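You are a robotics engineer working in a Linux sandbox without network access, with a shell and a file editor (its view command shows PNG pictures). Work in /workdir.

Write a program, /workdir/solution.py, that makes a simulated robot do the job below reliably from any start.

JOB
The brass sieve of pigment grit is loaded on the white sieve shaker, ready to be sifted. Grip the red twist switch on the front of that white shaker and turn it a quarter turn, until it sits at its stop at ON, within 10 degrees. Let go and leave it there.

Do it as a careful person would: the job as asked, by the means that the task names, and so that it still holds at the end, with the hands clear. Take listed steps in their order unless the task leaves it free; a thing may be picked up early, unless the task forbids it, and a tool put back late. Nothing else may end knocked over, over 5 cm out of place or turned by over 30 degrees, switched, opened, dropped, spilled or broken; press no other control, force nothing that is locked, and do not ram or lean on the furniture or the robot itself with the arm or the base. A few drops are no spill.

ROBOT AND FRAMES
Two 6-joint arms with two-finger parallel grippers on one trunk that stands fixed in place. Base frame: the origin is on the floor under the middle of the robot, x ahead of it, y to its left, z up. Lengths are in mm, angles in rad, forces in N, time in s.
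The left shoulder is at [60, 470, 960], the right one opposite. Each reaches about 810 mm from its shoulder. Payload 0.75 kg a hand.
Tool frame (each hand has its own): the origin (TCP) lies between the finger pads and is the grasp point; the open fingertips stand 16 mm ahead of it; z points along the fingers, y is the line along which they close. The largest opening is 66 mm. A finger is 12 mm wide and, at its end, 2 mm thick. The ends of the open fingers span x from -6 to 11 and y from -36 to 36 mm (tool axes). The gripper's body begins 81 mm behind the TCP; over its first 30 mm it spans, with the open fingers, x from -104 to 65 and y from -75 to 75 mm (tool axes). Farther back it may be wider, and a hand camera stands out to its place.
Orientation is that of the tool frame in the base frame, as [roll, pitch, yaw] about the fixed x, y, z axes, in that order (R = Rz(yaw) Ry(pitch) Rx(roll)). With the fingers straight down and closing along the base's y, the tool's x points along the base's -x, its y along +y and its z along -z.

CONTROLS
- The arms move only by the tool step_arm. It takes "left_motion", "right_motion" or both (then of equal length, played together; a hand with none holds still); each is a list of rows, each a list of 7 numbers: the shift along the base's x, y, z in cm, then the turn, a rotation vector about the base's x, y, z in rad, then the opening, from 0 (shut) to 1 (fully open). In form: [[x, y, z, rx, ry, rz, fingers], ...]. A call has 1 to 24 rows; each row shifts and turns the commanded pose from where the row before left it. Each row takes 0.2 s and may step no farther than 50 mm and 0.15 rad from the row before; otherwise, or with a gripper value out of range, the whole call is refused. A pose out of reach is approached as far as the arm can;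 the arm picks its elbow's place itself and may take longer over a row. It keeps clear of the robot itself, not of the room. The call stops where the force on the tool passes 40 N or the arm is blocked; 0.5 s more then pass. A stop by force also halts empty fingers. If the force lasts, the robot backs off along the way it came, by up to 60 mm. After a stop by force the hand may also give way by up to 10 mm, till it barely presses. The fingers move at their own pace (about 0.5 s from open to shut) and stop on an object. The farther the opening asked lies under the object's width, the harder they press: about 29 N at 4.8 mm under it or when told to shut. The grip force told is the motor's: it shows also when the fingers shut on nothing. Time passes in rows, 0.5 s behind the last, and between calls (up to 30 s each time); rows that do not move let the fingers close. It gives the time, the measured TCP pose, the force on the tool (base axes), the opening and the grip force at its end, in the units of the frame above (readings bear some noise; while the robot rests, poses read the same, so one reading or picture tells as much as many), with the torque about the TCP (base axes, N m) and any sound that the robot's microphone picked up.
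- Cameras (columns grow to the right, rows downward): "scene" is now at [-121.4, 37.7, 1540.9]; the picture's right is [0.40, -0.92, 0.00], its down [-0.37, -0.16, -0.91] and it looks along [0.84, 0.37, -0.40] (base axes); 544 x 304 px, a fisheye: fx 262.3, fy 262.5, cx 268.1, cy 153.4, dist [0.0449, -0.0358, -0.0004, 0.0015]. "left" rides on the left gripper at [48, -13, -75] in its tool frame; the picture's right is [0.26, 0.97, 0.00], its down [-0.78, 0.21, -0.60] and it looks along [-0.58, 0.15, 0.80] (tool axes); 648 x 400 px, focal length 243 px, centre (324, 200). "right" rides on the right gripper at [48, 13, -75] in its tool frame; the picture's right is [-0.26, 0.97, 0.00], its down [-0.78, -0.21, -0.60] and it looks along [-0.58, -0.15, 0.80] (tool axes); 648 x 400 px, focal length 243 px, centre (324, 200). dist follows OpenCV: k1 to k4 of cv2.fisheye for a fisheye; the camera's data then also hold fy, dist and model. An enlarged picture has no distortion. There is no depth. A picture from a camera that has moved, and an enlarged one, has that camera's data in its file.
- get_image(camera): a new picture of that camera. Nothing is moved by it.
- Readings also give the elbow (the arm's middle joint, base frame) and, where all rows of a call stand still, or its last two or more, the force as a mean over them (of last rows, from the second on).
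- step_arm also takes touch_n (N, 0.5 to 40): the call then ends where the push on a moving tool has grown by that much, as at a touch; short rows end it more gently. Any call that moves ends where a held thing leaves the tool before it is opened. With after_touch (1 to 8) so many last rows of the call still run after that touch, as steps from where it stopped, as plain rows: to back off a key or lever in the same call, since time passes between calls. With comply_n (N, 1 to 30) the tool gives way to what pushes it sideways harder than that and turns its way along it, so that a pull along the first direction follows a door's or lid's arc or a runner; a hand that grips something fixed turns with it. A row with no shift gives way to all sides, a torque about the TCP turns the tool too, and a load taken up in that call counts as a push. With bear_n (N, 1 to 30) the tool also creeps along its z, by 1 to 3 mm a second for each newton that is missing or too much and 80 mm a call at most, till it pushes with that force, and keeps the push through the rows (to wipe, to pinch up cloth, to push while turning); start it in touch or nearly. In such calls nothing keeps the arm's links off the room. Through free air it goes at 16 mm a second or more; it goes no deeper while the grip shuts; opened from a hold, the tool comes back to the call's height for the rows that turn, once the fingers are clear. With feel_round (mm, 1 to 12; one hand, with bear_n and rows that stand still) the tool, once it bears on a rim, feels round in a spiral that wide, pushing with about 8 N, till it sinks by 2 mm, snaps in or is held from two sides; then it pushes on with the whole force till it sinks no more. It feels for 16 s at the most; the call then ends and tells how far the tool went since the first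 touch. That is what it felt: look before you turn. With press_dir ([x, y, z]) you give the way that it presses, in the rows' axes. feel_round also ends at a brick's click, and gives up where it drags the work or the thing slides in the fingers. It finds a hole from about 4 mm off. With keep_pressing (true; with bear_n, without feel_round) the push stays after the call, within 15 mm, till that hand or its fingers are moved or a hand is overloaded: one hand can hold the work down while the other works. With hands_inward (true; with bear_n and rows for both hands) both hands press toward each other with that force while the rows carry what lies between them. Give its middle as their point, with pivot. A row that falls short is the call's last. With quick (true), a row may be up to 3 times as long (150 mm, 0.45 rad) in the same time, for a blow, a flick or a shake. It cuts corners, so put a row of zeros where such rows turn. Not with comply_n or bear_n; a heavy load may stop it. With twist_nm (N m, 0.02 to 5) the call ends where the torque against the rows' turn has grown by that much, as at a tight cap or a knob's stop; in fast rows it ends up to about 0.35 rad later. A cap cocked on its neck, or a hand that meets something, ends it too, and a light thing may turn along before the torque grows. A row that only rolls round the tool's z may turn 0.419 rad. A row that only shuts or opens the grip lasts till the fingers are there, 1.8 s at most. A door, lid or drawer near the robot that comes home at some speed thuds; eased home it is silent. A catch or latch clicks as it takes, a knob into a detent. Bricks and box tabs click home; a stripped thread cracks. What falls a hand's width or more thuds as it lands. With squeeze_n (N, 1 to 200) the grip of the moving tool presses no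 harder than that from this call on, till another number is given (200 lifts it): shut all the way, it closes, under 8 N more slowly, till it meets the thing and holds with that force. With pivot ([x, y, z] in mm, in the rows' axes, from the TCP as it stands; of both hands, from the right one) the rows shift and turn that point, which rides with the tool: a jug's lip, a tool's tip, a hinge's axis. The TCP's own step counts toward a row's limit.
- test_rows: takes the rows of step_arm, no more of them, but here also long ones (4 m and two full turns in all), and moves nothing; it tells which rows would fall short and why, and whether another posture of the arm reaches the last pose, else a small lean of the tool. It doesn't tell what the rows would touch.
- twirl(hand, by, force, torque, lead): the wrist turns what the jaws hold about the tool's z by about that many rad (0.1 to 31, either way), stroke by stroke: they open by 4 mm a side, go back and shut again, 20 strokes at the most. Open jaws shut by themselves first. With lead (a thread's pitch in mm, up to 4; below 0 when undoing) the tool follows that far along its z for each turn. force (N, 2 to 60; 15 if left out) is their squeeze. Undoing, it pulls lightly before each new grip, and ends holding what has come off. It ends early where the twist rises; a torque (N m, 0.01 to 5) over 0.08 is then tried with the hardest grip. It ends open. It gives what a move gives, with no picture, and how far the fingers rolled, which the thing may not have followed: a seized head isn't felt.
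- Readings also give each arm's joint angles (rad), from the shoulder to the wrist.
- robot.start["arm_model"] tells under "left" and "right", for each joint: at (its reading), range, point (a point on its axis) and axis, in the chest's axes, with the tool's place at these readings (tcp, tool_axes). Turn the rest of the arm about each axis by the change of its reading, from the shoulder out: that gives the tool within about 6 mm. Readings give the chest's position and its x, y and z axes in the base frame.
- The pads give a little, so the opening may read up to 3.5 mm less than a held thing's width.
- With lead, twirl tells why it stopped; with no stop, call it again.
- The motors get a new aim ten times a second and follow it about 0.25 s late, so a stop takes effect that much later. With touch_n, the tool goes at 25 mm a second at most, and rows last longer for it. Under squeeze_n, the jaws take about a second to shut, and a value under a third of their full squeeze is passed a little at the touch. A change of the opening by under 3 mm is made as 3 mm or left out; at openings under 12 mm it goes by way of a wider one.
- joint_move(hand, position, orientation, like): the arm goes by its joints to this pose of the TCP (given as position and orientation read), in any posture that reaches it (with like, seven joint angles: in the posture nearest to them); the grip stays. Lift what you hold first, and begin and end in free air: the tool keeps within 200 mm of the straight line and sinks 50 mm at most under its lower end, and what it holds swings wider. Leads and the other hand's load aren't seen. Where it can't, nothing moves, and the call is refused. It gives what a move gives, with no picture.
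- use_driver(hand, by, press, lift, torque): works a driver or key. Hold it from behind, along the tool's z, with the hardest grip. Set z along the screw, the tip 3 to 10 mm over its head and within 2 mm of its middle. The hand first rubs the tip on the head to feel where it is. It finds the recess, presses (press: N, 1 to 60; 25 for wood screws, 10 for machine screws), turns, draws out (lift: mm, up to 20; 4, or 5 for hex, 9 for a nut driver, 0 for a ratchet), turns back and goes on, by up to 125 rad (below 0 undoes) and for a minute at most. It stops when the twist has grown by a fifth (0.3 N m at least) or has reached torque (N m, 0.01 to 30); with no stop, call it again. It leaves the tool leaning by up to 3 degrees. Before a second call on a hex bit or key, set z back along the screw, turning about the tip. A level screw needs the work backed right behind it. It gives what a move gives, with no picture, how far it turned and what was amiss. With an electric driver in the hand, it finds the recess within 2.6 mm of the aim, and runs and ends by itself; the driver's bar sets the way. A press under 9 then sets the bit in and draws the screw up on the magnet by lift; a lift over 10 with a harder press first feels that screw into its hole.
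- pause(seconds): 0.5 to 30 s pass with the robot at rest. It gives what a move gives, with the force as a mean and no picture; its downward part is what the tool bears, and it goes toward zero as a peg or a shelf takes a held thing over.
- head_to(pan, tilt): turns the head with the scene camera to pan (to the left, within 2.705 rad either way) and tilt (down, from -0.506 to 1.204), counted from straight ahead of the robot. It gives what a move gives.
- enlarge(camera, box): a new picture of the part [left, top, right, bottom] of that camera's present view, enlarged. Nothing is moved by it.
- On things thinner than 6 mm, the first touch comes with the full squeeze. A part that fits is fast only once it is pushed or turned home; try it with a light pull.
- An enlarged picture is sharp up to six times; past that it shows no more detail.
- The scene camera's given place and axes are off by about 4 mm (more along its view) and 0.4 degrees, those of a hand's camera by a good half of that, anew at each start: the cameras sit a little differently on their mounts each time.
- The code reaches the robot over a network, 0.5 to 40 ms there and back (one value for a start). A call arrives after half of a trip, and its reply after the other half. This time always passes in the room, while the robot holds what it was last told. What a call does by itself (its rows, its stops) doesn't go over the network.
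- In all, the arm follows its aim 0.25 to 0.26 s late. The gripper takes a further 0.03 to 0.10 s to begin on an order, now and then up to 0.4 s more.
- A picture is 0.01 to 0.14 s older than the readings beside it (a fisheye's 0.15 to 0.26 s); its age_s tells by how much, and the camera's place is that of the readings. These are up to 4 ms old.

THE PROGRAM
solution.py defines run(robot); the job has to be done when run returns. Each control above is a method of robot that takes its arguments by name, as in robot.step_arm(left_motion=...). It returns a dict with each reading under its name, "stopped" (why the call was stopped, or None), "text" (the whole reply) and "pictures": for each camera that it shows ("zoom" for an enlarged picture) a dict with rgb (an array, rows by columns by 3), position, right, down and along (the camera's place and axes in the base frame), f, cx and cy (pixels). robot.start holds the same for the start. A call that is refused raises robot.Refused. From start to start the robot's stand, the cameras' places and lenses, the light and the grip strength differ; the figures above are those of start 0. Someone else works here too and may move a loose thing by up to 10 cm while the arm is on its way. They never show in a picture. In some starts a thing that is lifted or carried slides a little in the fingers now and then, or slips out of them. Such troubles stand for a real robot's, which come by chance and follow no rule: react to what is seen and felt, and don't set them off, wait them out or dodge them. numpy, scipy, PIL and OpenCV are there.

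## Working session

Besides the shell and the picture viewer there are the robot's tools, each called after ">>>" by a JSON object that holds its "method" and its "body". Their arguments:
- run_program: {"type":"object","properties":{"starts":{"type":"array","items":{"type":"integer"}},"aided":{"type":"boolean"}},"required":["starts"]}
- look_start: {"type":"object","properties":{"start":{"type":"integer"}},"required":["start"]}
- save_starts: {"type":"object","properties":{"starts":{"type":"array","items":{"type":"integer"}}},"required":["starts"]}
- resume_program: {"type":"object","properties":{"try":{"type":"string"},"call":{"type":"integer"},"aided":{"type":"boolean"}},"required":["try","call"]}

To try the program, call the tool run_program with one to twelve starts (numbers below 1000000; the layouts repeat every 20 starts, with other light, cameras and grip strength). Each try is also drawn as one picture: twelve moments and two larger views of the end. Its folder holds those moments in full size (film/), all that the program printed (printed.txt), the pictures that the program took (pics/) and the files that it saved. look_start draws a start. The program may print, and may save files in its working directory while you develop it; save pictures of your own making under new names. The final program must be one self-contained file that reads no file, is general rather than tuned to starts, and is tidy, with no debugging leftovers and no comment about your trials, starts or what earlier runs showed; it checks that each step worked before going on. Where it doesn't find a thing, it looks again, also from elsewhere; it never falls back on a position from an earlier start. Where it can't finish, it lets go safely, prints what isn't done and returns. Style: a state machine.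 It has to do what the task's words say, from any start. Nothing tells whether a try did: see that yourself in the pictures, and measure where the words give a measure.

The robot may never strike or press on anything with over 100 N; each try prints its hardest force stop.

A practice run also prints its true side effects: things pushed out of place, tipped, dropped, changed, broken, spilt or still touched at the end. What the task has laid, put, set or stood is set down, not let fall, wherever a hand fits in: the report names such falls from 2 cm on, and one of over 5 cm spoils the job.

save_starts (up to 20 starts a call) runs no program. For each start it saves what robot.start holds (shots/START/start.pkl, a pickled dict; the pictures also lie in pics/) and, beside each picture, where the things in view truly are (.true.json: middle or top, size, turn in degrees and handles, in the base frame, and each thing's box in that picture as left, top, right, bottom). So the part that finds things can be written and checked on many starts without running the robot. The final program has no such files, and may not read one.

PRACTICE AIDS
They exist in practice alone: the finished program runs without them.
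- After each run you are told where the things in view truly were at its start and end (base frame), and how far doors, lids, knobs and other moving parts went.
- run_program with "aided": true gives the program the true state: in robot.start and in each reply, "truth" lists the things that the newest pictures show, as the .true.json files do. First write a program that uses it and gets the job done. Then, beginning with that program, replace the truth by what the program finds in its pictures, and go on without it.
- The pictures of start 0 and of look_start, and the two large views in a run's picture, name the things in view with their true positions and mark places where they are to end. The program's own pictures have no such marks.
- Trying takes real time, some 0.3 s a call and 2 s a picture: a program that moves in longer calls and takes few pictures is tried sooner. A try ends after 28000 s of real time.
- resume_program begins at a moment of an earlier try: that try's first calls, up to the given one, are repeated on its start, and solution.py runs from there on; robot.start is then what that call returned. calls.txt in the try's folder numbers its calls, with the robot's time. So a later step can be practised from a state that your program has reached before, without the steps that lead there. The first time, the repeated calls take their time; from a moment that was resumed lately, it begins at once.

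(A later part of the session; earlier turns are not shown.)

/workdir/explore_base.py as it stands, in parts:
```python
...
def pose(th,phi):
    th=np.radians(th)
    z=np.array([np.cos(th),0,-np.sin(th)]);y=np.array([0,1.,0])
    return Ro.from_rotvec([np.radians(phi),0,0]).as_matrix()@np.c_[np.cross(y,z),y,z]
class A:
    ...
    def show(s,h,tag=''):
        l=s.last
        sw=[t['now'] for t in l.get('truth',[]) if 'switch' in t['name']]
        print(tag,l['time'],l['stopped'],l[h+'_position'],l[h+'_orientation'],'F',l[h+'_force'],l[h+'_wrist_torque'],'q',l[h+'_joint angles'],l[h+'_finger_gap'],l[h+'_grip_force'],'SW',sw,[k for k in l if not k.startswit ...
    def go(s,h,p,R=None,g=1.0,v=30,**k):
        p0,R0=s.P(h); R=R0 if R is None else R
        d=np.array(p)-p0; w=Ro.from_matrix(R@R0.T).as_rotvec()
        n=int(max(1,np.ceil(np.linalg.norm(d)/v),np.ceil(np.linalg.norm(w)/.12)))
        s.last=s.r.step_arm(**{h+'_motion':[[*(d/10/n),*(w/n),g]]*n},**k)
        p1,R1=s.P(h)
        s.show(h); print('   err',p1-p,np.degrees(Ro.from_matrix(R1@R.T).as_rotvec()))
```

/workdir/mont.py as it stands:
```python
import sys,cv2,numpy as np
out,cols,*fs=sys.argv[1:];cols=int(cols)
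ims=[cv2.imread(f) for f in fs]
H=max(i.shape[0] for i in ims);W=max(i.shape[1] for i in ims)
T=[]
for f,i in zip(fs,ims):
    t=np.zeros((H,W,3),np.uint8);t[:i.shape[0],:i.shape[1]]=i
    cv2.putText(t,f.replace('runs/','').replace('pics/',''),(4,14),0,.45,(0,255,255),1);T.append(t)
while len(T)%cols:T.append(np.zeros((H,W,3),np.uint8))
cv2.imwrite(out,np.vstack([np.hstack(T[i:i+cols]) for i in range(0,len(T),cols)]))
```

```bash
cd /workdir; cat runs/005_start7/printed.txt | head -20; ls runs/005_start7/pics/*.png; cd runs/005_start7/pics; L=($(ls *_left.png | grep -v 000_)); R=($(ls *_right.png | tail -12)); cd /workdir; P=runs/005_start7/pics; python3 mont.py v.png 3 $P/${L[1]} $P/${L[2]} $P/${L[4]} $P/${R[1]} $P/${R[2]} $P/${R[4]} $P/${L[6]} $P/${L[9]} $P/${L[11]} $P/${R[6]} $P/${R[9]} $P/${R[11]}
```

```text
 17.1 None [394.0, 329.9, 1090.2] [-3.114, 0.181, 1.794] F [-14.1, 3.6, -7.9] [0.17, 0.2, 0.01] q [0.304, -0.037, 0.0, 1.527, 0.169, 1.585, -1.038] 66.1 0.1 SW [0.0] []
   err [-6.  -0.1  0.2] [-0.7   1.44 -0.14]
   truth [0.0]
 18.3 None [501.5, -46.2, 972.0] [-1.972, 0.698, -2.154] F [-11.6, -17.7, 1.7] [0.01, 0.11, -0.34] q [1.077, 0.831, 0.0, 1.033, 1.819, -1.321, -2.169] 40.0 0.0 SW [0.0] []
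   err [ 0.09 -0.68  1.52] [ 0.15 -0.03  0.04]
 19.6 None [514.9, -49.5, 965.4] [-1.969, 0.695, -2.154] F [-12.1, -19.5, 1.2] [-0.01, 0.08, -0.43] q [1.052, 0.857, 0.0, 1.007, 1.813, -1.302, -2.178] 40.0 0.0 SW [0.0] []
   err [-0.1  0.5 -0.6] [-0.07 -0.04 -0.07]
   truth [0.0]
shut 25.4 None [515.1, -53.8, 964.1] [-1.974, 0.698, -2.18] F [-18.7, -22.5, 1.8] [0.19, -0.15, 0.25] q [1.051, 0.86, 0.0, 1.002, 1.82, -1.321, -2.171] 17.4 27.9 SW [7.5] []
   truth [7.5]
turn0 26.6 None [515.1, -50.8, 960.8] [-2.184, 0.899, -2.335] F [-0.5, 11.4, 5.0] [0.02, 0.03, -0.63] q [1.038, 0.803, 0.0, 1.084, 1.855, -1.215, -1.936] 16.5 27.7 SW [21.0] []
   truth [21.2]
turn1 27.8 None [515.0, -46.8, 957.5] [-2.538, 1.052, -2.613] F [4.5, 16.0, 1.3] [-0.19, -0.25, -0.25] q [1.023, 0.733, 0.0, 1.192, 1.869, -1.07, -1.695] 11.9 27.9 SW [30.7] []
   truth [30.8]
turn2 29.0 None [514.7, -42.5, 956.2] [-3.074, 1.131, -3.075] F [12.0, 21.9, -0.2] [-0.2, 0.07, -0.32] q [1.004, 0.67, 0.0, 1.302, 1.831, -0.918, -1.419] 11.9 28.4 SW [45.2] []
   truth [45.2]
turn3 30.2 None [513.9, -41.0, 954.5] [2.656, 1.081, 2.714] F [16.5, 25.2, 0.5] [-0.31, -0.05, -0.28] q [0.981, 0.618, 0.0, 1.408, 1.737, -0.78, -1.101] 11.9 28.1 SW [49.8] []
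   truth [49.9]
turn4 31.6 stopped in row 3 (right hand): the force on the tool passed its limit at 40 N (the readings are from after the stop); the commanded pose is now the measured one [513.1, -36.5, 954.5] [2.316, 0.96, 2.442] F [0.5, -6.3, -0.2] [-0.02, -0.04, 0.37] q [0.962, 0.586, 0.0, 1.487, 1.592, -0.667, -0.784] 11.9 28.1 SW [61.5] ['stops so far', 'stopped in row 3 (right hand)']
   truth [61.4]
runs/005_start7/pics/017_zoom.png
runs/005_start7/pics/021_left.png
runs/005_start7/pics/022_right.png
runs/005_start7/pics/026_left.png
runs/005_start7/pics/027_right.png
runs/005_start7/pics/030_left.png
runs/005_start7/pics/031_right.png
runs/005_start7/pics/033_left.png
runs/005_start7/pics/034_right.png
runs/005_start7/pics/036_left.png
runs/005_start7/pics/037_right.png
runs/005_start7/pics/039_left.png
runs/005_start7/pics/040_right.png
runs/005_start7/pics/042_left.png
runs/005_start7/pics/043_right.png
runs/005_start7/pics/046_left.png
runs/005_start7/pics/047_right.png
runs/005_start7/pics/049_left.png
runs/005_start7/pics/050_right.png
runs/005_start7/pics/052_left.png
runs/005_start7/pics/053_right.png
runs/005_start7/pics/055_left.png
runs/005_start7/pics/056_right.png
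runs/005_start7/pics/058_left.png
runs/005_start7/pics/059_right.png
runs/005_start7/pics/060_zoom.png
```

View /workdir/v.png

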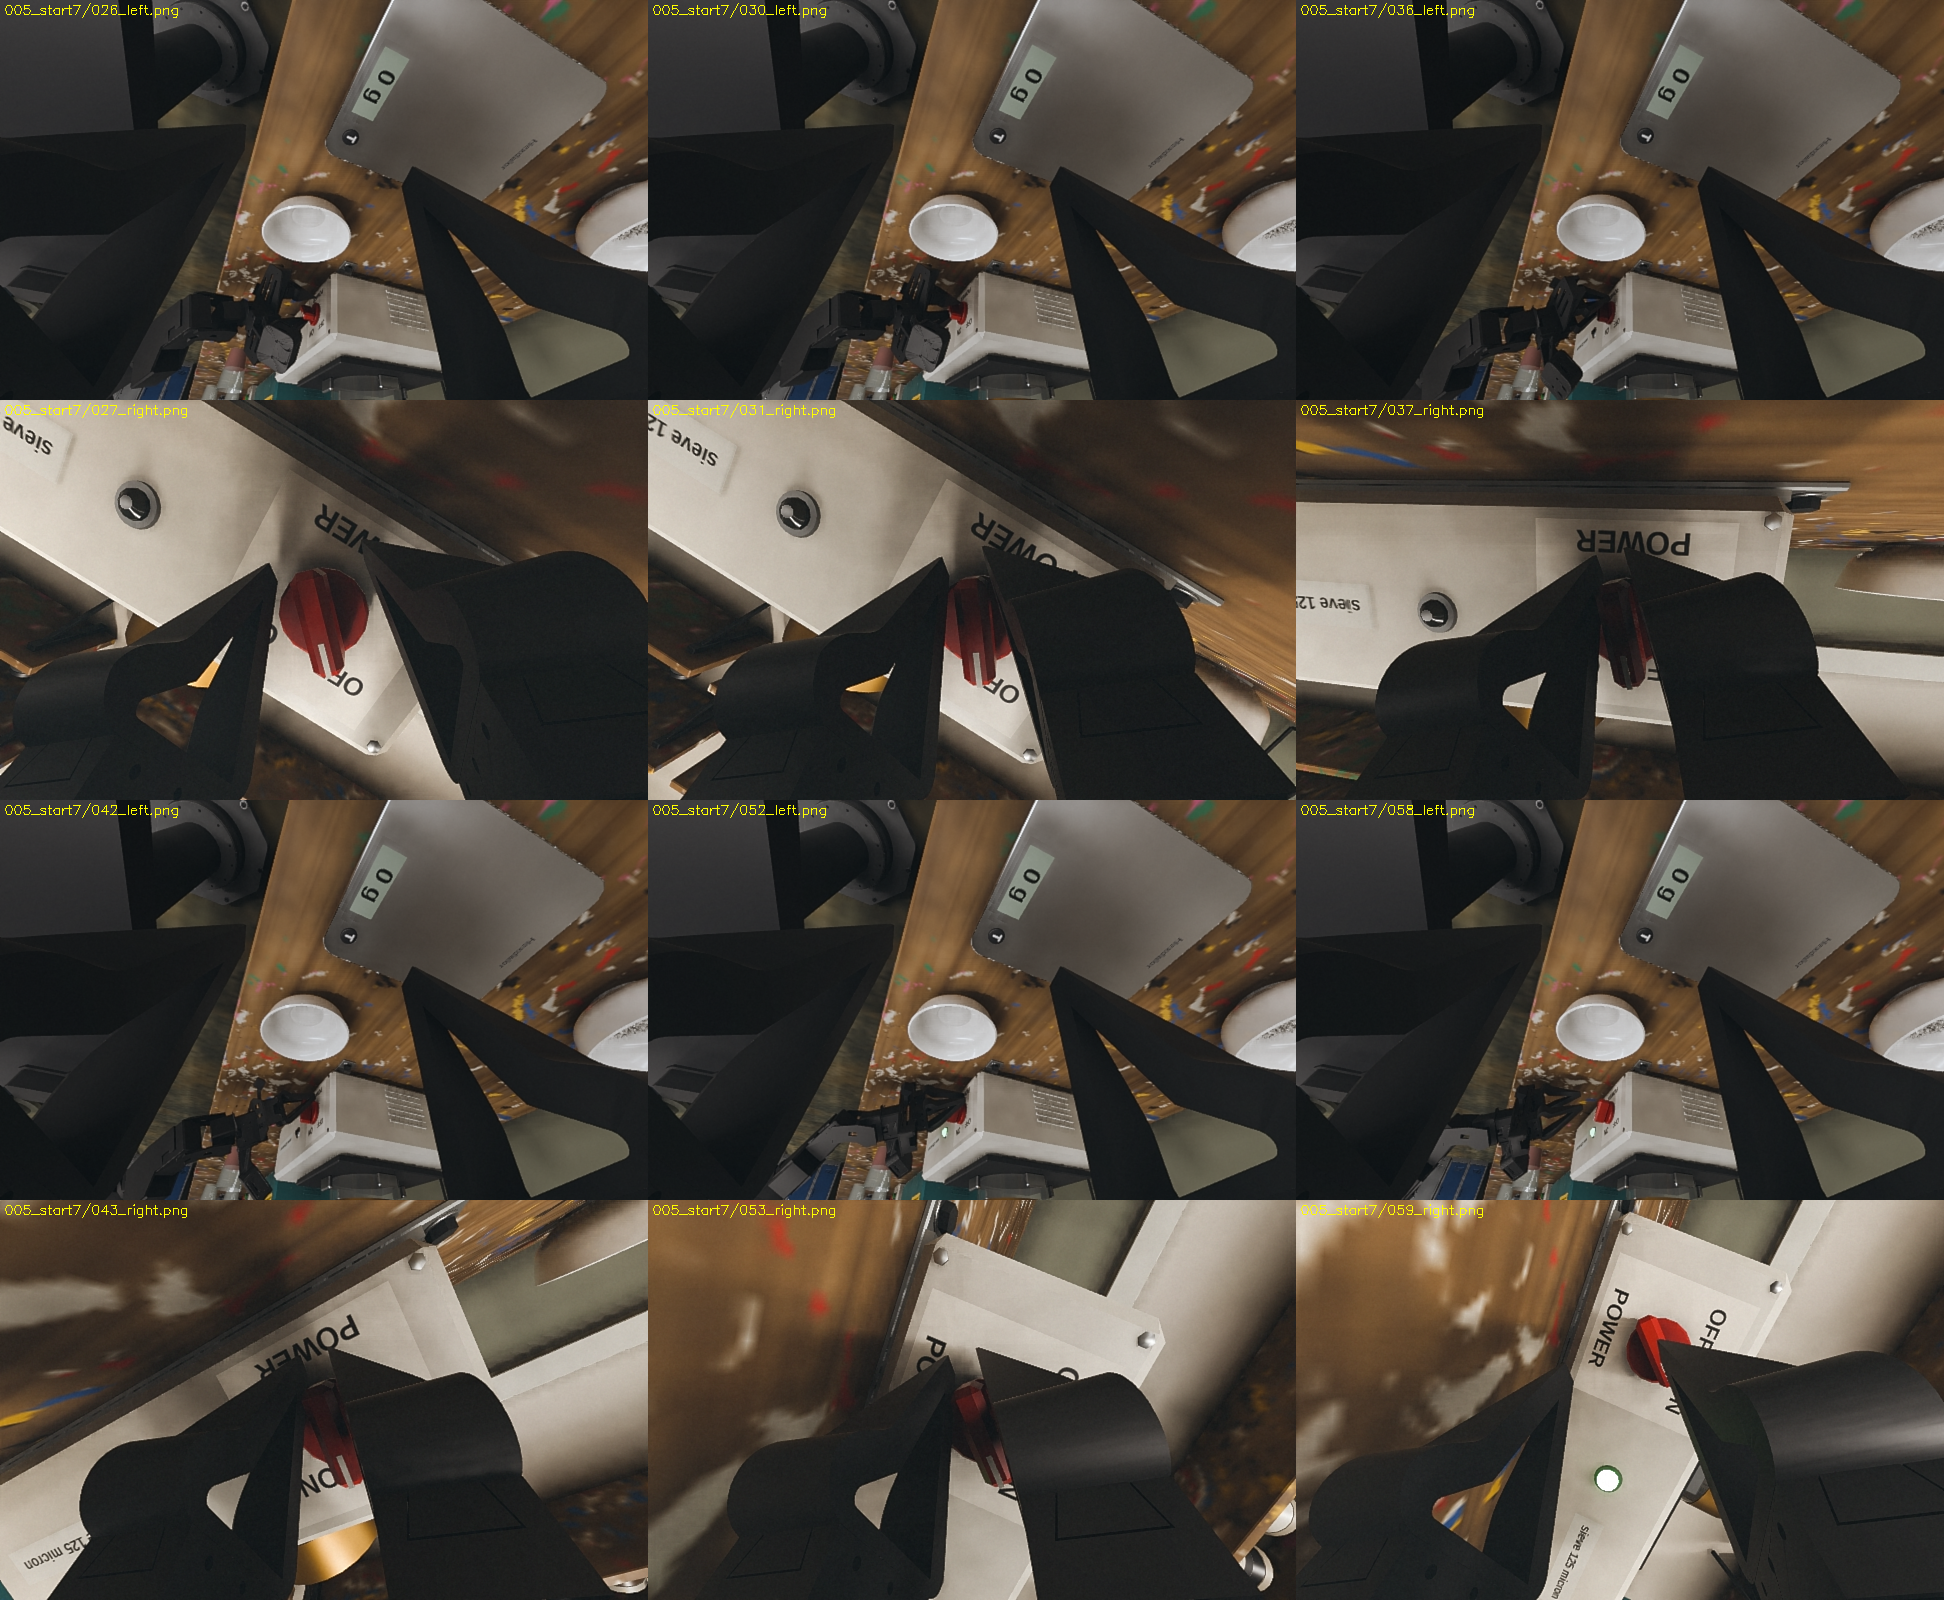

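```bash
cd /workdir; cat > tools.py <<'E'
import json,cv2,numpy as np
from scipy.spatial.transform import Rotation as Ro
np.set_printoptions(precision=2,suppress=True,linewidth=170)
def load(f):
    p=json.load(open(f.replace('.png','.json')))
    p={k:(np.array(v) if isinstance(v,list) else v) for k,v in p.items()}
    p['rgb']=cv2.imread(f)[:,:,::-1].copy(); return p
def camR(p): return np.c_[p['right'],p['down'],p['along']]
def proj(p,X):
    c=(np.asarray(X,float)-p['position'])@camR(p)
    return np.stack([p['cx']+p['f']*c[...,0]/c[...,2],p['cy']+p['f']*c[...,1]/c[...,2]],-1)
def rect(p,o,s=5,U=(-60,130),V=(-65,60),x=0):
    u,v=np.meshgrid(np.arange(U[0],U[1],1/s),np.arange(V[1],V[0],-1/s))
    X=np.stack([0*u+o[0]+x,o[1]-u,o[2]+v],-1)
    m=proj(p,X).astype(np.float32)
    return cv2.remap(p['rgb'],m[...,0],m[...,1],cv2.INTER_CUBIC)
E
python3 - <<'E'
from tools import *
o=[540,-50,966]
ims=[rect(load(f),o) for f in ['runs/003_start7/pics/004_zoom.png','runs/004_start7/pics/011_right.png','runs/004_start7/pics/015_right.png','runs/005_start7/pics/059_right.png']]
for im in ims: cv2.drawMarker(im,(300,300),(0,255,0))
cv2.imwrite('v.png',np.vstack([np.hstack(ims[:2]),np.hstack(ims[2:])])[:,:,::-1])
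E
```

```text
(no output)
```

View /workdir/v.png

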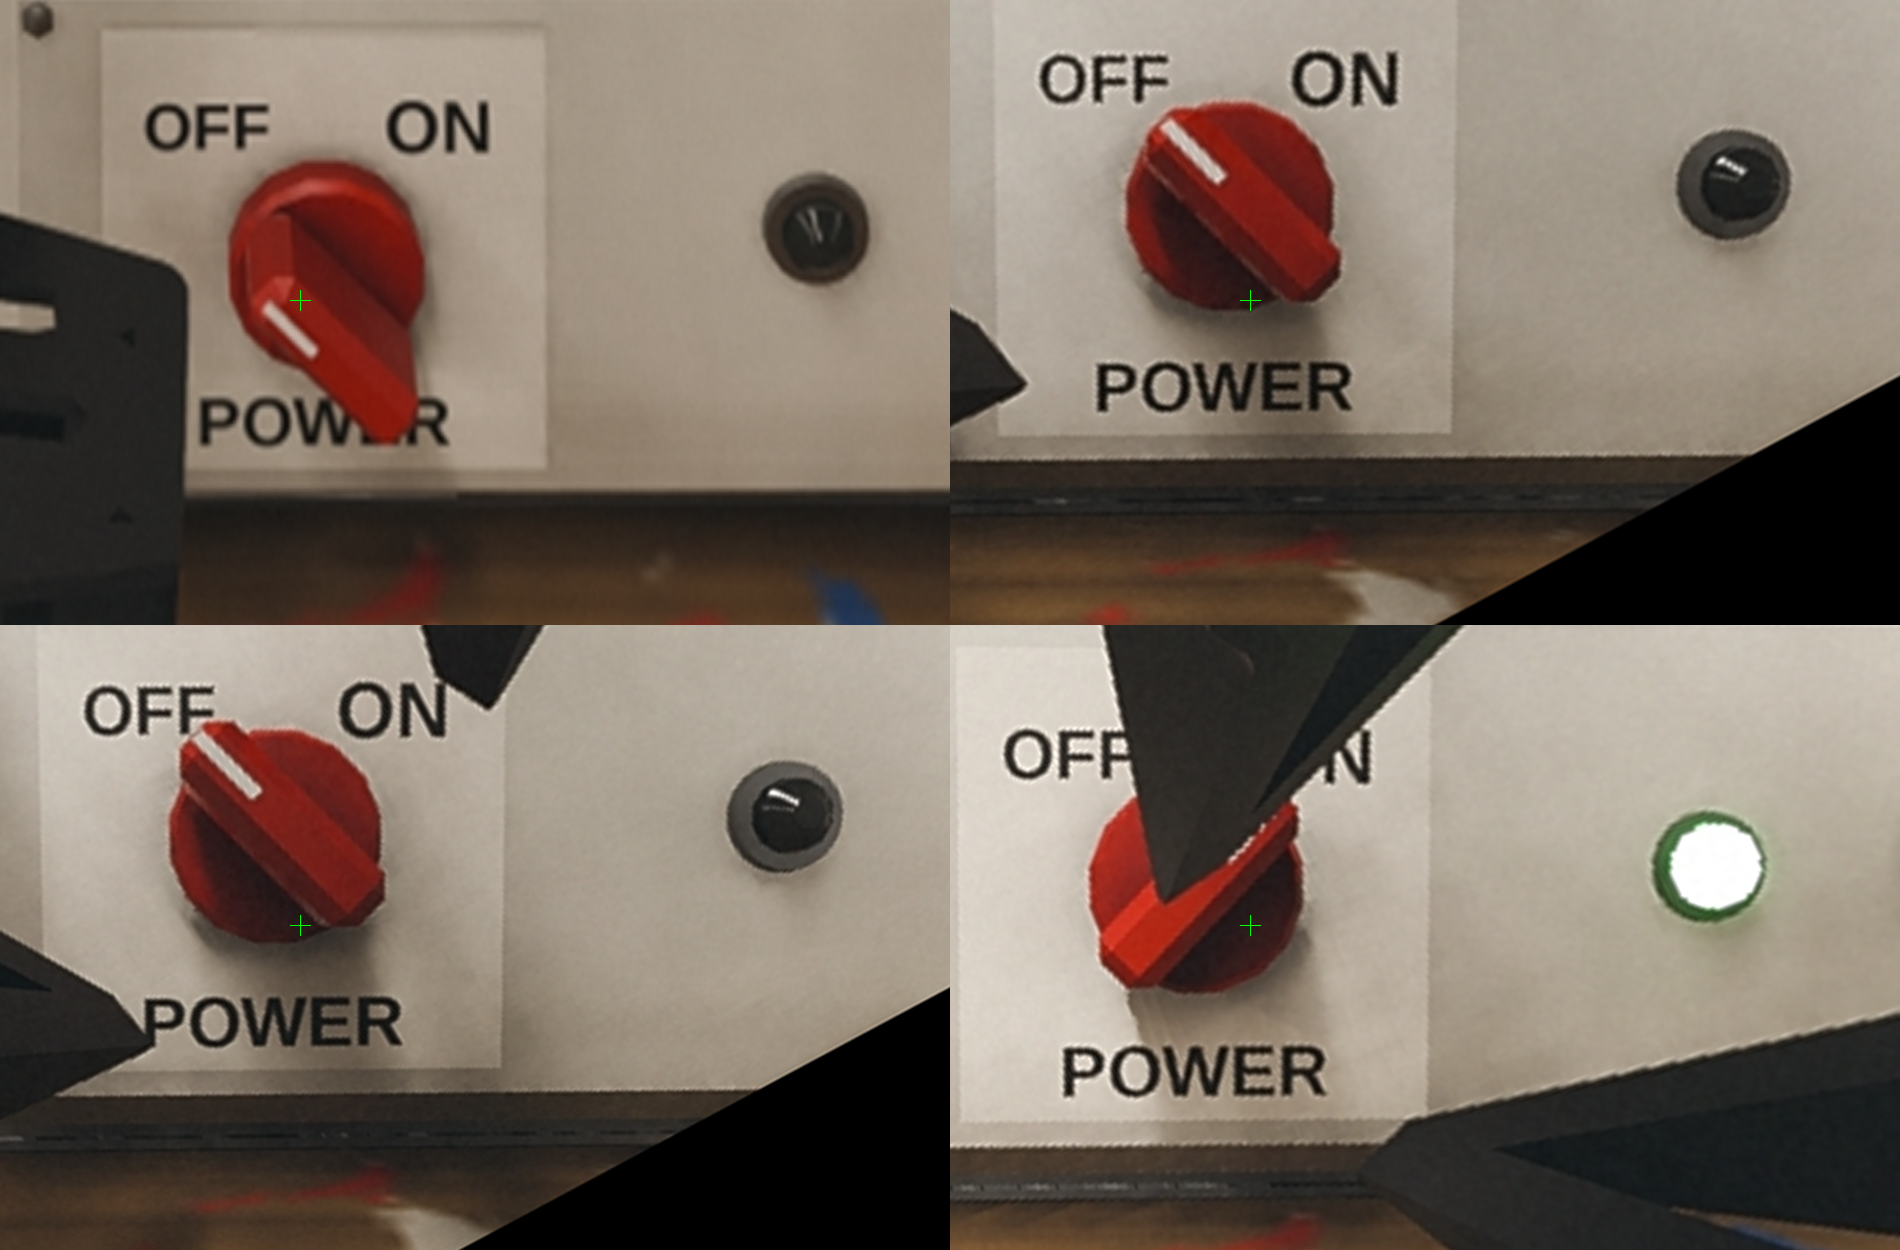

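```bash
cd /workdir; cat explore_base.py > solution.py; cat >> solution.py <<'E'
def run(robot):
    a=A(robot)
    robot.head_to(pan=0.0,tilt=0.7)
    a.go('left',[250,380,1150])
    sw=np.array([t for t in robot.get_image(camera='scene')['truth'] if 'switch' in t['name']][0]['pivot'])
    R=pose(25,-45)
    p=sw+[-140,-10,134.]
    a.last=robot.joint_move(hand='right',position=p.tolist(),orientation=Ro.from_matrix(R).as_euler('xyz').tolist(),like=[1.0,.6,0,1.2,1.8,-1.2,-2.2])
    log=[]
    def pic():
        r=robot.enlarge(camera='right',box=[150,10,490,290])
        log.append((a.last['right_position'],a.last['right_orientation'],a.last['right_joint angles'],r['pictures']['zoom']))
    p=sw+[-85,0,15]
    a.go('right',p,R); a.go('right',p,R)
    pic()
    for i in range(7):
        a.last=robot.step_arm(right_motion=[[0,0,0,np.radians(5),0,0,1]]*3);a.show('right','turn%d'%i)
        pic()
    pickle.dump((sw,log),open('log.pkl','wb'))
E
```

```text
(no output)
```

>>> {"method": "run_program", "body": {"starts": [7,2,3,10], "aided": true}}

```text
start 7: the program ran to its end; ended at 19 s after 21 calls; force stops 0; side effects: none; picture: runs/006_start7/film.png
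truly, at the start (base frame, mm): sieve shaker power switch middle [528.0, -50.0, 966.0], turned to 0.0 degrees (shut 0.0, open 90.0); weighing dish middle [450.0, 130.0, 923.0], turned 90.0 degrees; kitchen scale middle [530.0, 330.0, 909.0], turned -90.0 degrees; pigment sieve middle [690.0, -150.0, 1077.0], turned 90.0 degrees; sieve shaker deck middle [690.0, -150.0, 1035.0], slid to 0.0 (shut -12.0, open 12.0); stirrers drawer middle [604.0, 3.0, 763.0], slid to 0.0 (shut 0.0, open 371.0)
truly, at the end (base frame, mm): sieve shaker power switch middle [528.0, -50.0, 966.0], turned to 0.0 degrees (shut 0.0, open 90.0); weighing dish middle [450.0, 130.0, 923.0], turned 90.0 degrees; stirrers drawer middle [604.0, 3.0, 763.0], slid to 0.0 (shut 0.0, open 371.0); sieve shaker deck middle [690.0, -150.0, 1035.0], slid to 0.0 (shut -12.0, open 12.0); pigment sieve middle [690.0, -150.0, 1077.0], turned 90.0 degrees; kitchen scale middle [530.0, 330.0, 909.0], turned -90.0 degrees; glue size jar middle [450.0, 650.0, 960.0], turned 90.0 degrees
truly, parts that move: sieve shaker power switch turns from 0 (shut) to 90 (open) degrees: 0 at the start, 0 to 0 on the way, 0 at the end; sieve shaker deck slides from -12 (shut) to 12 (open) mm: 0 at the start, 0 to 0 on the way, 0 at the end; stirrers drawer slides from 0 (shut) to 371 (open) mm: 0 at the start, 0 to 0 on the way, 0 at the end
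 4.0 None [254.1, 379.0, 1155.5] [3.14, -0.007, 3.138] F [9.0, -5.3, 8.5] [-0.11, -0.3, 0.04] q [0.436, -0.421, 0.0, 1.662, 0.003, 1.908, 0.433] 66.1 0.1 SW [0.0] []
   err [ 4.1 -1.   5.5] [-0.63  0.   -0.11]
 9.9 None [449.2, -51.4, 979.0] [-1.971, 0.684, -2.159] F [-9.8, -16.4, 1.1] [-0.12, 0.1, -0.4] q [1.161, 0.723, 0.0, 1.211, 1.833, -1.389, -2.093] 66.1 0.1 SW [0.0] []
   err [-5.8 -1.4 -2. ] [-0.55  0.38 -0.29]
 10.7 None [456.1, -49.7, 980.2] [-1.969, 0.696, -2.15] F [-9.2, -16.7, 1.3] [-0.07, 0.04, -0.41] q [1.15, 0.73, 0.0, 1.197, 1.822, -1.372, -2.091] 66.1 0.0 SW [0.0] []
   err [ 1.1  0.3 -0.8] [-0.02 -0.07  0.16]
turn0 11.8 None [457.9, -46.6, 963.4] [-2.176, 0.876, -2.3] F [7.7, 20.5, -4.3] [-0.24, -0.2, -0.23] q [1.136, 0.7, 0.0, 1.265, 1.857, -1.26, -1.861] 66.1 0.1 SW [0.0] []
turn1 13.0 None [457.2, -47.3, 963.0] [-2.539, 1.047, -2.607] F [7.6, 19.3, -2.3] [-0.05, 0.05, -0.32] q [1.119, 0.625, 0.0, 1.368, 1.862, -1.131, -1.599] 66.1 0.0 SW [0.0] []
turn2 14.3 None [457.3, -48.1, 963.7] [-3.091, 1.122, -3.109] F [7.5, 18.7, -5.0] [-0.12, 0.05, -0.36] q [1.1, 0.559, 0.0, 1.471, 1.831, -0.997, -1.318] 66.1 0.1 SW [0.0] []
turn3 15.5 None [458.2, -47.1, 964.0] [2.63, 1.063, 2.665] F [7.0, 17.3, -3.8] [-0.11, -0.02, -0.39] q [1.079, 0.508, 0.0, 1.566, 1.744, -0.873, -1.002] 66.1 0.0 SW [0.0] []
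turn4 16.7 None [458.3, -46.6, 964.3] [2.25, 0.902, 2.342] F [8.0, 16.1, -4.4] [-0.04, -0.03, -0.36] q [1.056, 0.468, 0.0, 1.66, 1.583, -0.763, -0.621] 66.1 0.0 SW [0.0] []
turn5 17.9 None [458.1, -46.8, 965.5] [2.007, 0.696, 2.161] F [7.8, 13.8, -5.4] [0.03, 0.02, -0.16] q [1.035, 0.447, 0.0, 1.747, 1.347, -0.709, -0.168] 66.1 0.1 SW [0.0] []
turn6 19.0 None [457.6, -46.3, 965.9] [1.852, 0.468, 2.072] F [8.6, 12.9, -5.0] [-0.03, 0.42, 0.23] q [1.019, 0.445, 0.0, 1.812, 1.101, -0.716, 0.293] 66.1 0.0 SW [0.0] []

start 2: the program ran to its end; ended at 19 s after 21 calls; force stops 0; side effects: none; picture: runs/006_start2/film.png
truly, at the start (base frame, mm): sieve shaker power switch middle [528.0, 0.0, 966.0], turned to 0.0 degrees (shut 0.0, open 90.0); weighing dish middle [450.0, 180.0, 923.0], turned 90.0 degrees; kitchen scale middle [530.0, 380.0, 909.0], turned -90.0 degrees; pigment sieve middle [690.0, -100.0, 1077.0], turned 90.0 degrees; sieve shaker deck middle [690.0, -100.0, 1035.0], slid to 0.0 (shut -12.0, open 12.0)
truly, at the end (base frame, mm): sieve shaker power switch middle [528.0, 0.0, 966.0], turned to 0.0 degrees (shut 0.0, open 90.0); weighing dish middle [450.0, 180.0, 923.0], turned 90.0 degrees; sieve shaker deck middle [690.0, -100.0, 1035.0], slid to 0.0 (shut -12.0, open 12.0); stirrers drawer middle [604.0, 53.0, 763.0], slid to 0.0 (shut 0.0, open 371.0); pigment sieve middle [690.0, -100.0, 1077.0], turned 90.0 degrees; kitchen scale middle [530.0, 380.0, 909.0], turned -90.0 degrees; glue size jar middle [450.0, 700.0, 960.0], turned 90.0 degrees
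truly, parts that move: sieve shaker power switch turns from 0 (shut) to 90 (open) degrees: 0 at the start, 0 to 0 on the way, 0 at the end; sieve shaker deck slides from -12 (shut) to 12 (open) mm: 0 at the start, 0 to 0 on the way, 0 at the end; stirrers drawer slides from 0 (shut) to 371 (open) mm: 0 at the start, 0 to 0 on the way, 0 at the end
 4.0 None [254.1, 376.9, 1154.6] [-3.142, -0.007, 3.142] F [9.6, -5.0, 8.6] [-0.09, -0.37, 0.04] q [0.445, -0.421, 0.0, 1.665, 0.003, 1.902, 0.445] 66.0 0.0 SW [0.0] []
   err [ 4.1 -3.1  4.6] [-0.64  0.    0.05]
 10.0 None [450.5, -2.6, 981.2] [-1.981, 0.682, -2.161] F [-10.7, -22.6, 0.4] [-0.09, 0.08, -0.4] q [1.192, 0.908, 0.0, 0.845, 1.873, -1.463, -2.26] 66.0 0.0 SW [0.0] []
   err [-4.5 -2.6  0.2] [-0.4   0.81 -0.04]
 10.7 None [455.8, 0.3, 980.0] [-1.979, 0.698, -2.162] F [-11.4, -24.5, 0.3] [-0.03, 0.14, -0.43] q [1.185, 0.934, 0.0, 0.805, 1.868, -1.461, -2.26] 66.0 0.0 SW [0.0] []
   err [ 0.8  0.3 -1. ] [ 0.32  0.23 -0.16]
turn0 12.0 None [456.0, 2.9, 960.2] [-2.181, 0.878, -2.311] F [9.9, 27.2, -4.0] [-0.25, -0.12, -0.39] q [1.176, 0.885, 0.0, 0.923, 1.909, -1.349, -1.998] 66.0 0.0 SW [0.0] []
turn1 13.2 None [456.0, 3.2, 960.3] [-2.539, 1.047, -2.611] F [9.9, 23.0, -3.8] [-0.24, -0.1, -0.31] q [1.162, 0.792, 0.0, 1.065, 1.929, -1.215, -1.724] 66.0 0.0 SW [0.0] []
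turn2 14.4 None [456.6, 2.4, 960.4] [-3.08, 1.122, -3.105] F [8.6, 21.8, -3.2] [-0.12, 0.08, -0.37] q [1.145, 0.717, 0.0, 1.194, 1.911, -1.08, -1.438] 66.0 0.0 SW [0.0] []
turn3 15.6 None [456.1, 2.6, 960.6] [2.632, 1.059, 2.665] F [8.0, 20.6, -3.2] [-0.11, 0.04, -0.39] q [1.127, 0.648, 0.0, 1.326, 1.838, -0.935, -1.114] 66.0 0.1 SW [0.0] []
turn4 16.8 None [456.5, 2.5, 960.9] [2.255, 0.902, 2.342] F [8.5, 17.7, -5.3] [-0.08, -0.05, -0.43] q [1.11, 0.599, 0.0, 1.436, 1.702, -0.82, -0.749] 66.0 0.1 SW [0.0] []
turn5 17.9 None [456.6, 2.2, 961.5] [2.016, 0.694, 2.161] F [7.3, 16.4, -5.6] [-0.04, -0.07, -0.4] q [1.093, 0.571, 0.0, 1.534, 1.497, -0.745, -0.318] 66.0 0.2 SW [0.0] []
turn6 19.3 None [457.7, 2.5, 964.5] [1.847, 0.468, 2.063] F [6.4, 12.7, -4.4] [0.01, 0.25, 0.16] q [1.079, 0.562, 0.0, 1.607, 1.246, -0.733, 0.148] 66.0 0.1 SW [0.0] []

start 3: the program ran to its end; ended at 19 s after 21 calls; force stops 0; side effects: none; picture: runs/006_start3/film.png
truly, at the start (base frame, mm): sieve shaker power switch middle [578.0, -50.0, 966.0], turned to 0.0 degrees (shut 0.0, open 90.0); weighing dish middle [500.0, 130.0, 923.0], turned 90.0 degrees; kitchen scale tare button middle [494.0, 275.0, 919.0], slid to -0.0 (shut 0.0, open 2.0); kitchen scale middle [580.0, 330.0, 909.0], turned -90.0 degrees; pigment sieve middle [740.0, -150.0, 1077.0], turned 90.0 degrees; sieve shaker deck middle [740.0, -150.0, 1035.0], slid to 0.0 (shut -12.0, open 12.0)
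truly, at the end (base frame, mm): sieve shaker power switch middle [578.0, -50.0, 966.0], turned to 0.0 degrees (shut 0.0, open 90.0); weighing dish middle [500.0, 130.0, 923.0], turned 90.0 degrees; stirrers drawer middle [654.0, 3.0, 763.0], slid to 0.0 (shut 0.0, open 371.0); sieve shaker deck middle [740.0, -150.0, 1035.0], slid to 0.0 (shut -12.0, open 12.0); pigment sieve middle [740.0, -150.0, 1077.0], turned 90.0 degrees; kitchen scale tare button middle [494.0, 275.0, 919.0], slid to -0.0 (shut 0.0, open 2.0); kitchen scale middle [580.0, 330.0, 909.0], turned -90.0 degrees; glue size jar middle [500.0, 650.0, 960.0], turned 90.0 degrees
truly, parts that move: sieve shaker power switch turns from 0 (shut) to 90 (open) degrees: 0 at the start, 0 to 0 on the way, 0 at the end; kitchen scale tare button slides from 0 (shut) to 2 (open) mm: -0 at the start, -0 to -0 on the way, -0 at the end; sieve shaker deck slides from -12 (shut) to 12 (open) mm: 0 at the start, 0 to 0 on the way, 0 at the end; stirrers drawer slides from 0 (shut) to 371 (open) mm: 0 at the start, 0 to 0 on the way, 0 at the end
 4.0 None [252.8, 376.7, 1155.1] [3.14, -0.005, 3.138] F [9.4, -5.6, 6.7] [-0.21, -0.35, 0.04] q [0.45, -0.422, 0.0, 1.665, 0.002, 1.906, 0.447] 66.0 0.1 SW [0.0] []
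   err [ 2.8 -3.3  5.1] [-0.52  0.   -0.11]
 9.8 None [499.5, -51.5, 979.9] [-1.979, 0.682, -2.164] F [-12.5, -19.8, 0.5] [-0.15, 0.1, -0.42] q [1.075, 0.805, 0.0, 1.049, 1.833, -1.33, -2.194] 66.0 0.1 SW [0.0] []
   err [-5.5 -1.5 -1.1] [-0.44  0.74 -0.28]
 10.5 None [505.5, -50.2, 980.6] [-1.967, 0.702, -2.149] F [-13.0, -19.6, 0.5] [-0.11, 0.1, -0.47] q [1.066, 0.813, 0.0, 1.04, 1.815, -1.314, -2.18] 66.0 0.1 SW [0.0] []
   err [ 0.5 -0.2 -0.4] [ 0.22 -0.33  0.14]
turn0 11.7 None [507.7, -46.8, 962.2] [-2.18, 0.881, -2.306] F [11.4, 23.3, -3.3] [-0.27, -0.11, -0.35] q [1.052, 0.785, 0.0, 1.108, 1.859, -1.208, -1.95] 66.0 0.0 SW [0.0] []
turn1 12.9 None [507.8, -46.9, 962.6] [-2.543, 1.049, -2.614] F [11.4, 21.3, -4.1] [-0.27, -0.18, -0.29] q [1.033, 0.71, 0.0, 1.213, 1.876, -1.077, -1.696] 66.0 0.1 SW [0.0] []
turn2 14.1 None [507.6, -47.5, 962.3] [-3.091, 1.122, -3.113] F [10.1, 19.1, -3.7] [-0.22, -0.06, -0.36] q [1.011, 0.644, 0.0, 1.323, 1.852, -0.942, -1.417] 66.0 0.0 SW [0.0] []
turn3 15.2 None [507.4, -46.7, 962.7] [2.628, 1.058, 2.66] F [10.2, 18.1, -3.3] [-0.15, -0.04, -0.42] q [0.988, 0.588, 0.0, 1.426, 1.773, -0.805, -1.098] 66.0 0.1 SW [0.0] []
turn4 16.4 None [507.9, -46.4, 962.8] [2.246, 0.899, 2.33] F [9.5, 17.1, -4.8] [-0.11, -0.06, -0.41] q [0.965, 0.55, 0.0, 1.522, 1.606, -0.693, -0.703] 66.0 0.0 SW [0.0] []
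turn5 17.6 None [508.6, -46.7, 964.2] [2.007, 0.695, 2.156] F [9.4, 15.4, -4.9] [-0.03, -0.16, -0.37] q [0.942, 0.525, 0.0, 1.611, 1.346, -0.623, -0.229] 66.0 0.0 SW [0.0] []
turn6 18.8 None [508.0, -46.1, 964.1] [1.848, 0.459, 2.065] F [9.8, 14.0, -5.3] [0.02, 0.33, 0.22] q [0.925, 0.524, 0.0, 1.677, 1.059, -0.625, 0.281] 66.0 0.1 SW [0.0] []

start 10: the program ran to its end; ended at 19 s after 21 calls; force stops 0; side effects: none; picture: runs/006_start10/film.png
truly, at the start (base frame, mm): sieve shaker power switch middle [528.0, 0.0, 966.0], turned to 0.0 degrees (shut 0.0, open 90.0); weighing dish middle [450.0, 180.0, 923.0], turned 90.0 degrees; kitchen scale middle [530.0, 380.0, 909.0], turned -90.0 degrees; pigment sieve middle [690.0, -100.0, 1077.0], turned 90.0 degrees; sieve shaker deck middle [690.0, -100.0, 1035.0], slid to 0.0 (shut -12.0, open 12.0)
truly, at the end (base frame, mm): sieve shaker power switch middle [528.0, 0.0, 966.0], turned to 0.0 degrees (shut 0.0, open 90.0); weighing dish middle [450.0, 180.0, 923.0], turned 90.0 degrees; stirrers drawer middle [604.0, 53.0, 763.0], slid to 0.0 (shut 0.0, open 371.0); sieve shaker deck middle [690.0, -100.0, 1035.0], slid to 0.0 (shut -12.0, open 12.0); pigment sieve middle [690.0, -100.0, 1077.0], turned 90.0 degrees; kitchen scale middle [530.0, 380.0, 909.0], turned -90.0 degrees; glue size jar middle [450.0, 700.0, 960.0], turned 90.0 degrees
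truly, parts that move: sieve shaker power switch turns from 0 (shut) to 90 (open) degrees: 0 at the start, 0 to 0 on the way, 0 at the end; sieve shaker deck slides from -12 (shut) to 12 (open) mm: 0 at the start, 0 to 0 on the way, 0 at the end; stirrers drawer slides from 0 (shut) to 371 (open) mm: 0 at the start, 0 to 0 on the way, 0 at the end
 3.8 None [252.7, 377.3, 1154.3] [3.142, -0.01, 3.139] F [6.0, -4.9, 4.5] [-0.13, -0.4, 0.08] q [0.445, -0.421, 0.0, 1.667, 0.003, 1.906, 0.443] 66.1 0.0 SW [0.0] []
   err [ 2.7 -2.7  4.3] [-0.63  0.17 -0.05]
 9.8 None [451.0, -2.2, 979.8] [-1.977, 0.679, -2.164] F [-11.7, -24.9, 0.3] [-0.13, 0.1, -0.36] q [1.192, 0.92, 0.0, 0.829, 1.871, -1.47, -2.267] 66.1 0.1 SW [0.0] []
   err [-4.  -2.2 -1.2] [-0.64  0.76 -0.35]
 10.5 None [455.6, 1.4, 980.7] [-1.965, 0.701, -2.15] F [0.0, 1.8, 3.3] [-0.1, 0.17, -0.37] q [1.187, 0.935, 0.0, 0.805, 1.855, -1.459, -2.257] 66.1 0.0 SW [0.0] []
   err [ 0.6  1.4 -0.3] [ 0.12 -0.38  0.01]
turn0 11.7 None [457.3, 3.3, 959.4] [-2.168, 0.88, -2.304] F [11.5, 30.0, -3.9] [-0.21, -0.12, -0.35] q [1.176, 0.895, 0.0, 0.913, 1.902, -1.354, -2.0] 66.1 0.0 SW [0.0] []
turn1 12.8 None [456.8, 3.6, 958.8] [-2.519, 1.046, -2.599] F [10.2, 26.2, -4.0] [-0.25, -0.18, -0.31] q [1.162, 0.806, 0.0, 1.051, 1.925, -1.227, -1.73] 66.1 0.0 SW [0.0] []
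turn2 14.0 None [456.4, 3.8, 958.0] [-3.072, 1.117, -3.098] F [9.0, 25.0, -3.7] [-0.14, 0.06, -0.35] q [1.147, 0.724, 0.0, 1.185, 1.916, -1.084, -1.443] 66.1 0.0 SW [0.0] []
turn3 15.2 None [457.4, 2.6, 959.9] [2.641, 1.059, 2.669] F [9.9, 22.6, -3.8] [-0.16, 0.04, -0.39] q [1.126, 0.653, 0.0, 1.316, 1.845, -0.941, -1.122] 66.1 0.1 SW [0.0] []
turn4 16.5 None [457.5, 2.2, 960.7] [2.258, 0.904, 2.342] F [9.1, 20.9, -4.7] [-0.13, -0.03, -0.4] q [1.108, 0.602, 0.0, 1.433, 1.707, -0.822, -0.756] 66.1 0.1 SW [0.0] []
turn5 17.7 None [458.1, 2.1, 960.8] [2.018, 0.7, 2.161] F [9.8, 18.7, -5.7] [-0.03, -0.09, -0.41] q [1.091, 0.574, 0.0, 1.531, 1.497, -0.745, -0.325] 66.1 0.1 SW [0.0] []
turn6 18.9 None [458.0, 3.0, 960.6] [1.852, 0.471, 2.063] F [7.6, 18.0, -7.5] [0.06, -0.03, -0.15] q [1.079, 0.571, 0.0, 1.606, 1.25, -0.735, 0.145] 66.1 0.0 SW [0.0] []
```

```bash
cd /workdir; ls runs/006_start7 runs/006_start7/pics | head -40; python3 mont.py v.png 3 runs/006_start7/pics/*_zoom.png runs/006_start3/pics/00[0-9]_zoom.png 
```

```text
runs/006_start7:
calls.txt
film
film.png
log.pkl
pics
printed.txt
solution.py

runs/006_start7/pics:
000_left.json
000_left.png
000_right.json
000_right.png
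000_scene.json
000_scene.png
003_scene.json
003_scene.png
008_zoom.json
008_zoom.png
010_zoom.json
010_zoom.png
012_zoom.json
012_zoom.png
014_zoom.json
014_zoom.png
017_zoom.json
017_zoom.png
019_zoom.json
019_zoom.png
021_zoom.json
021_zoom.png
023_zoom.json
023_zoom.png
```

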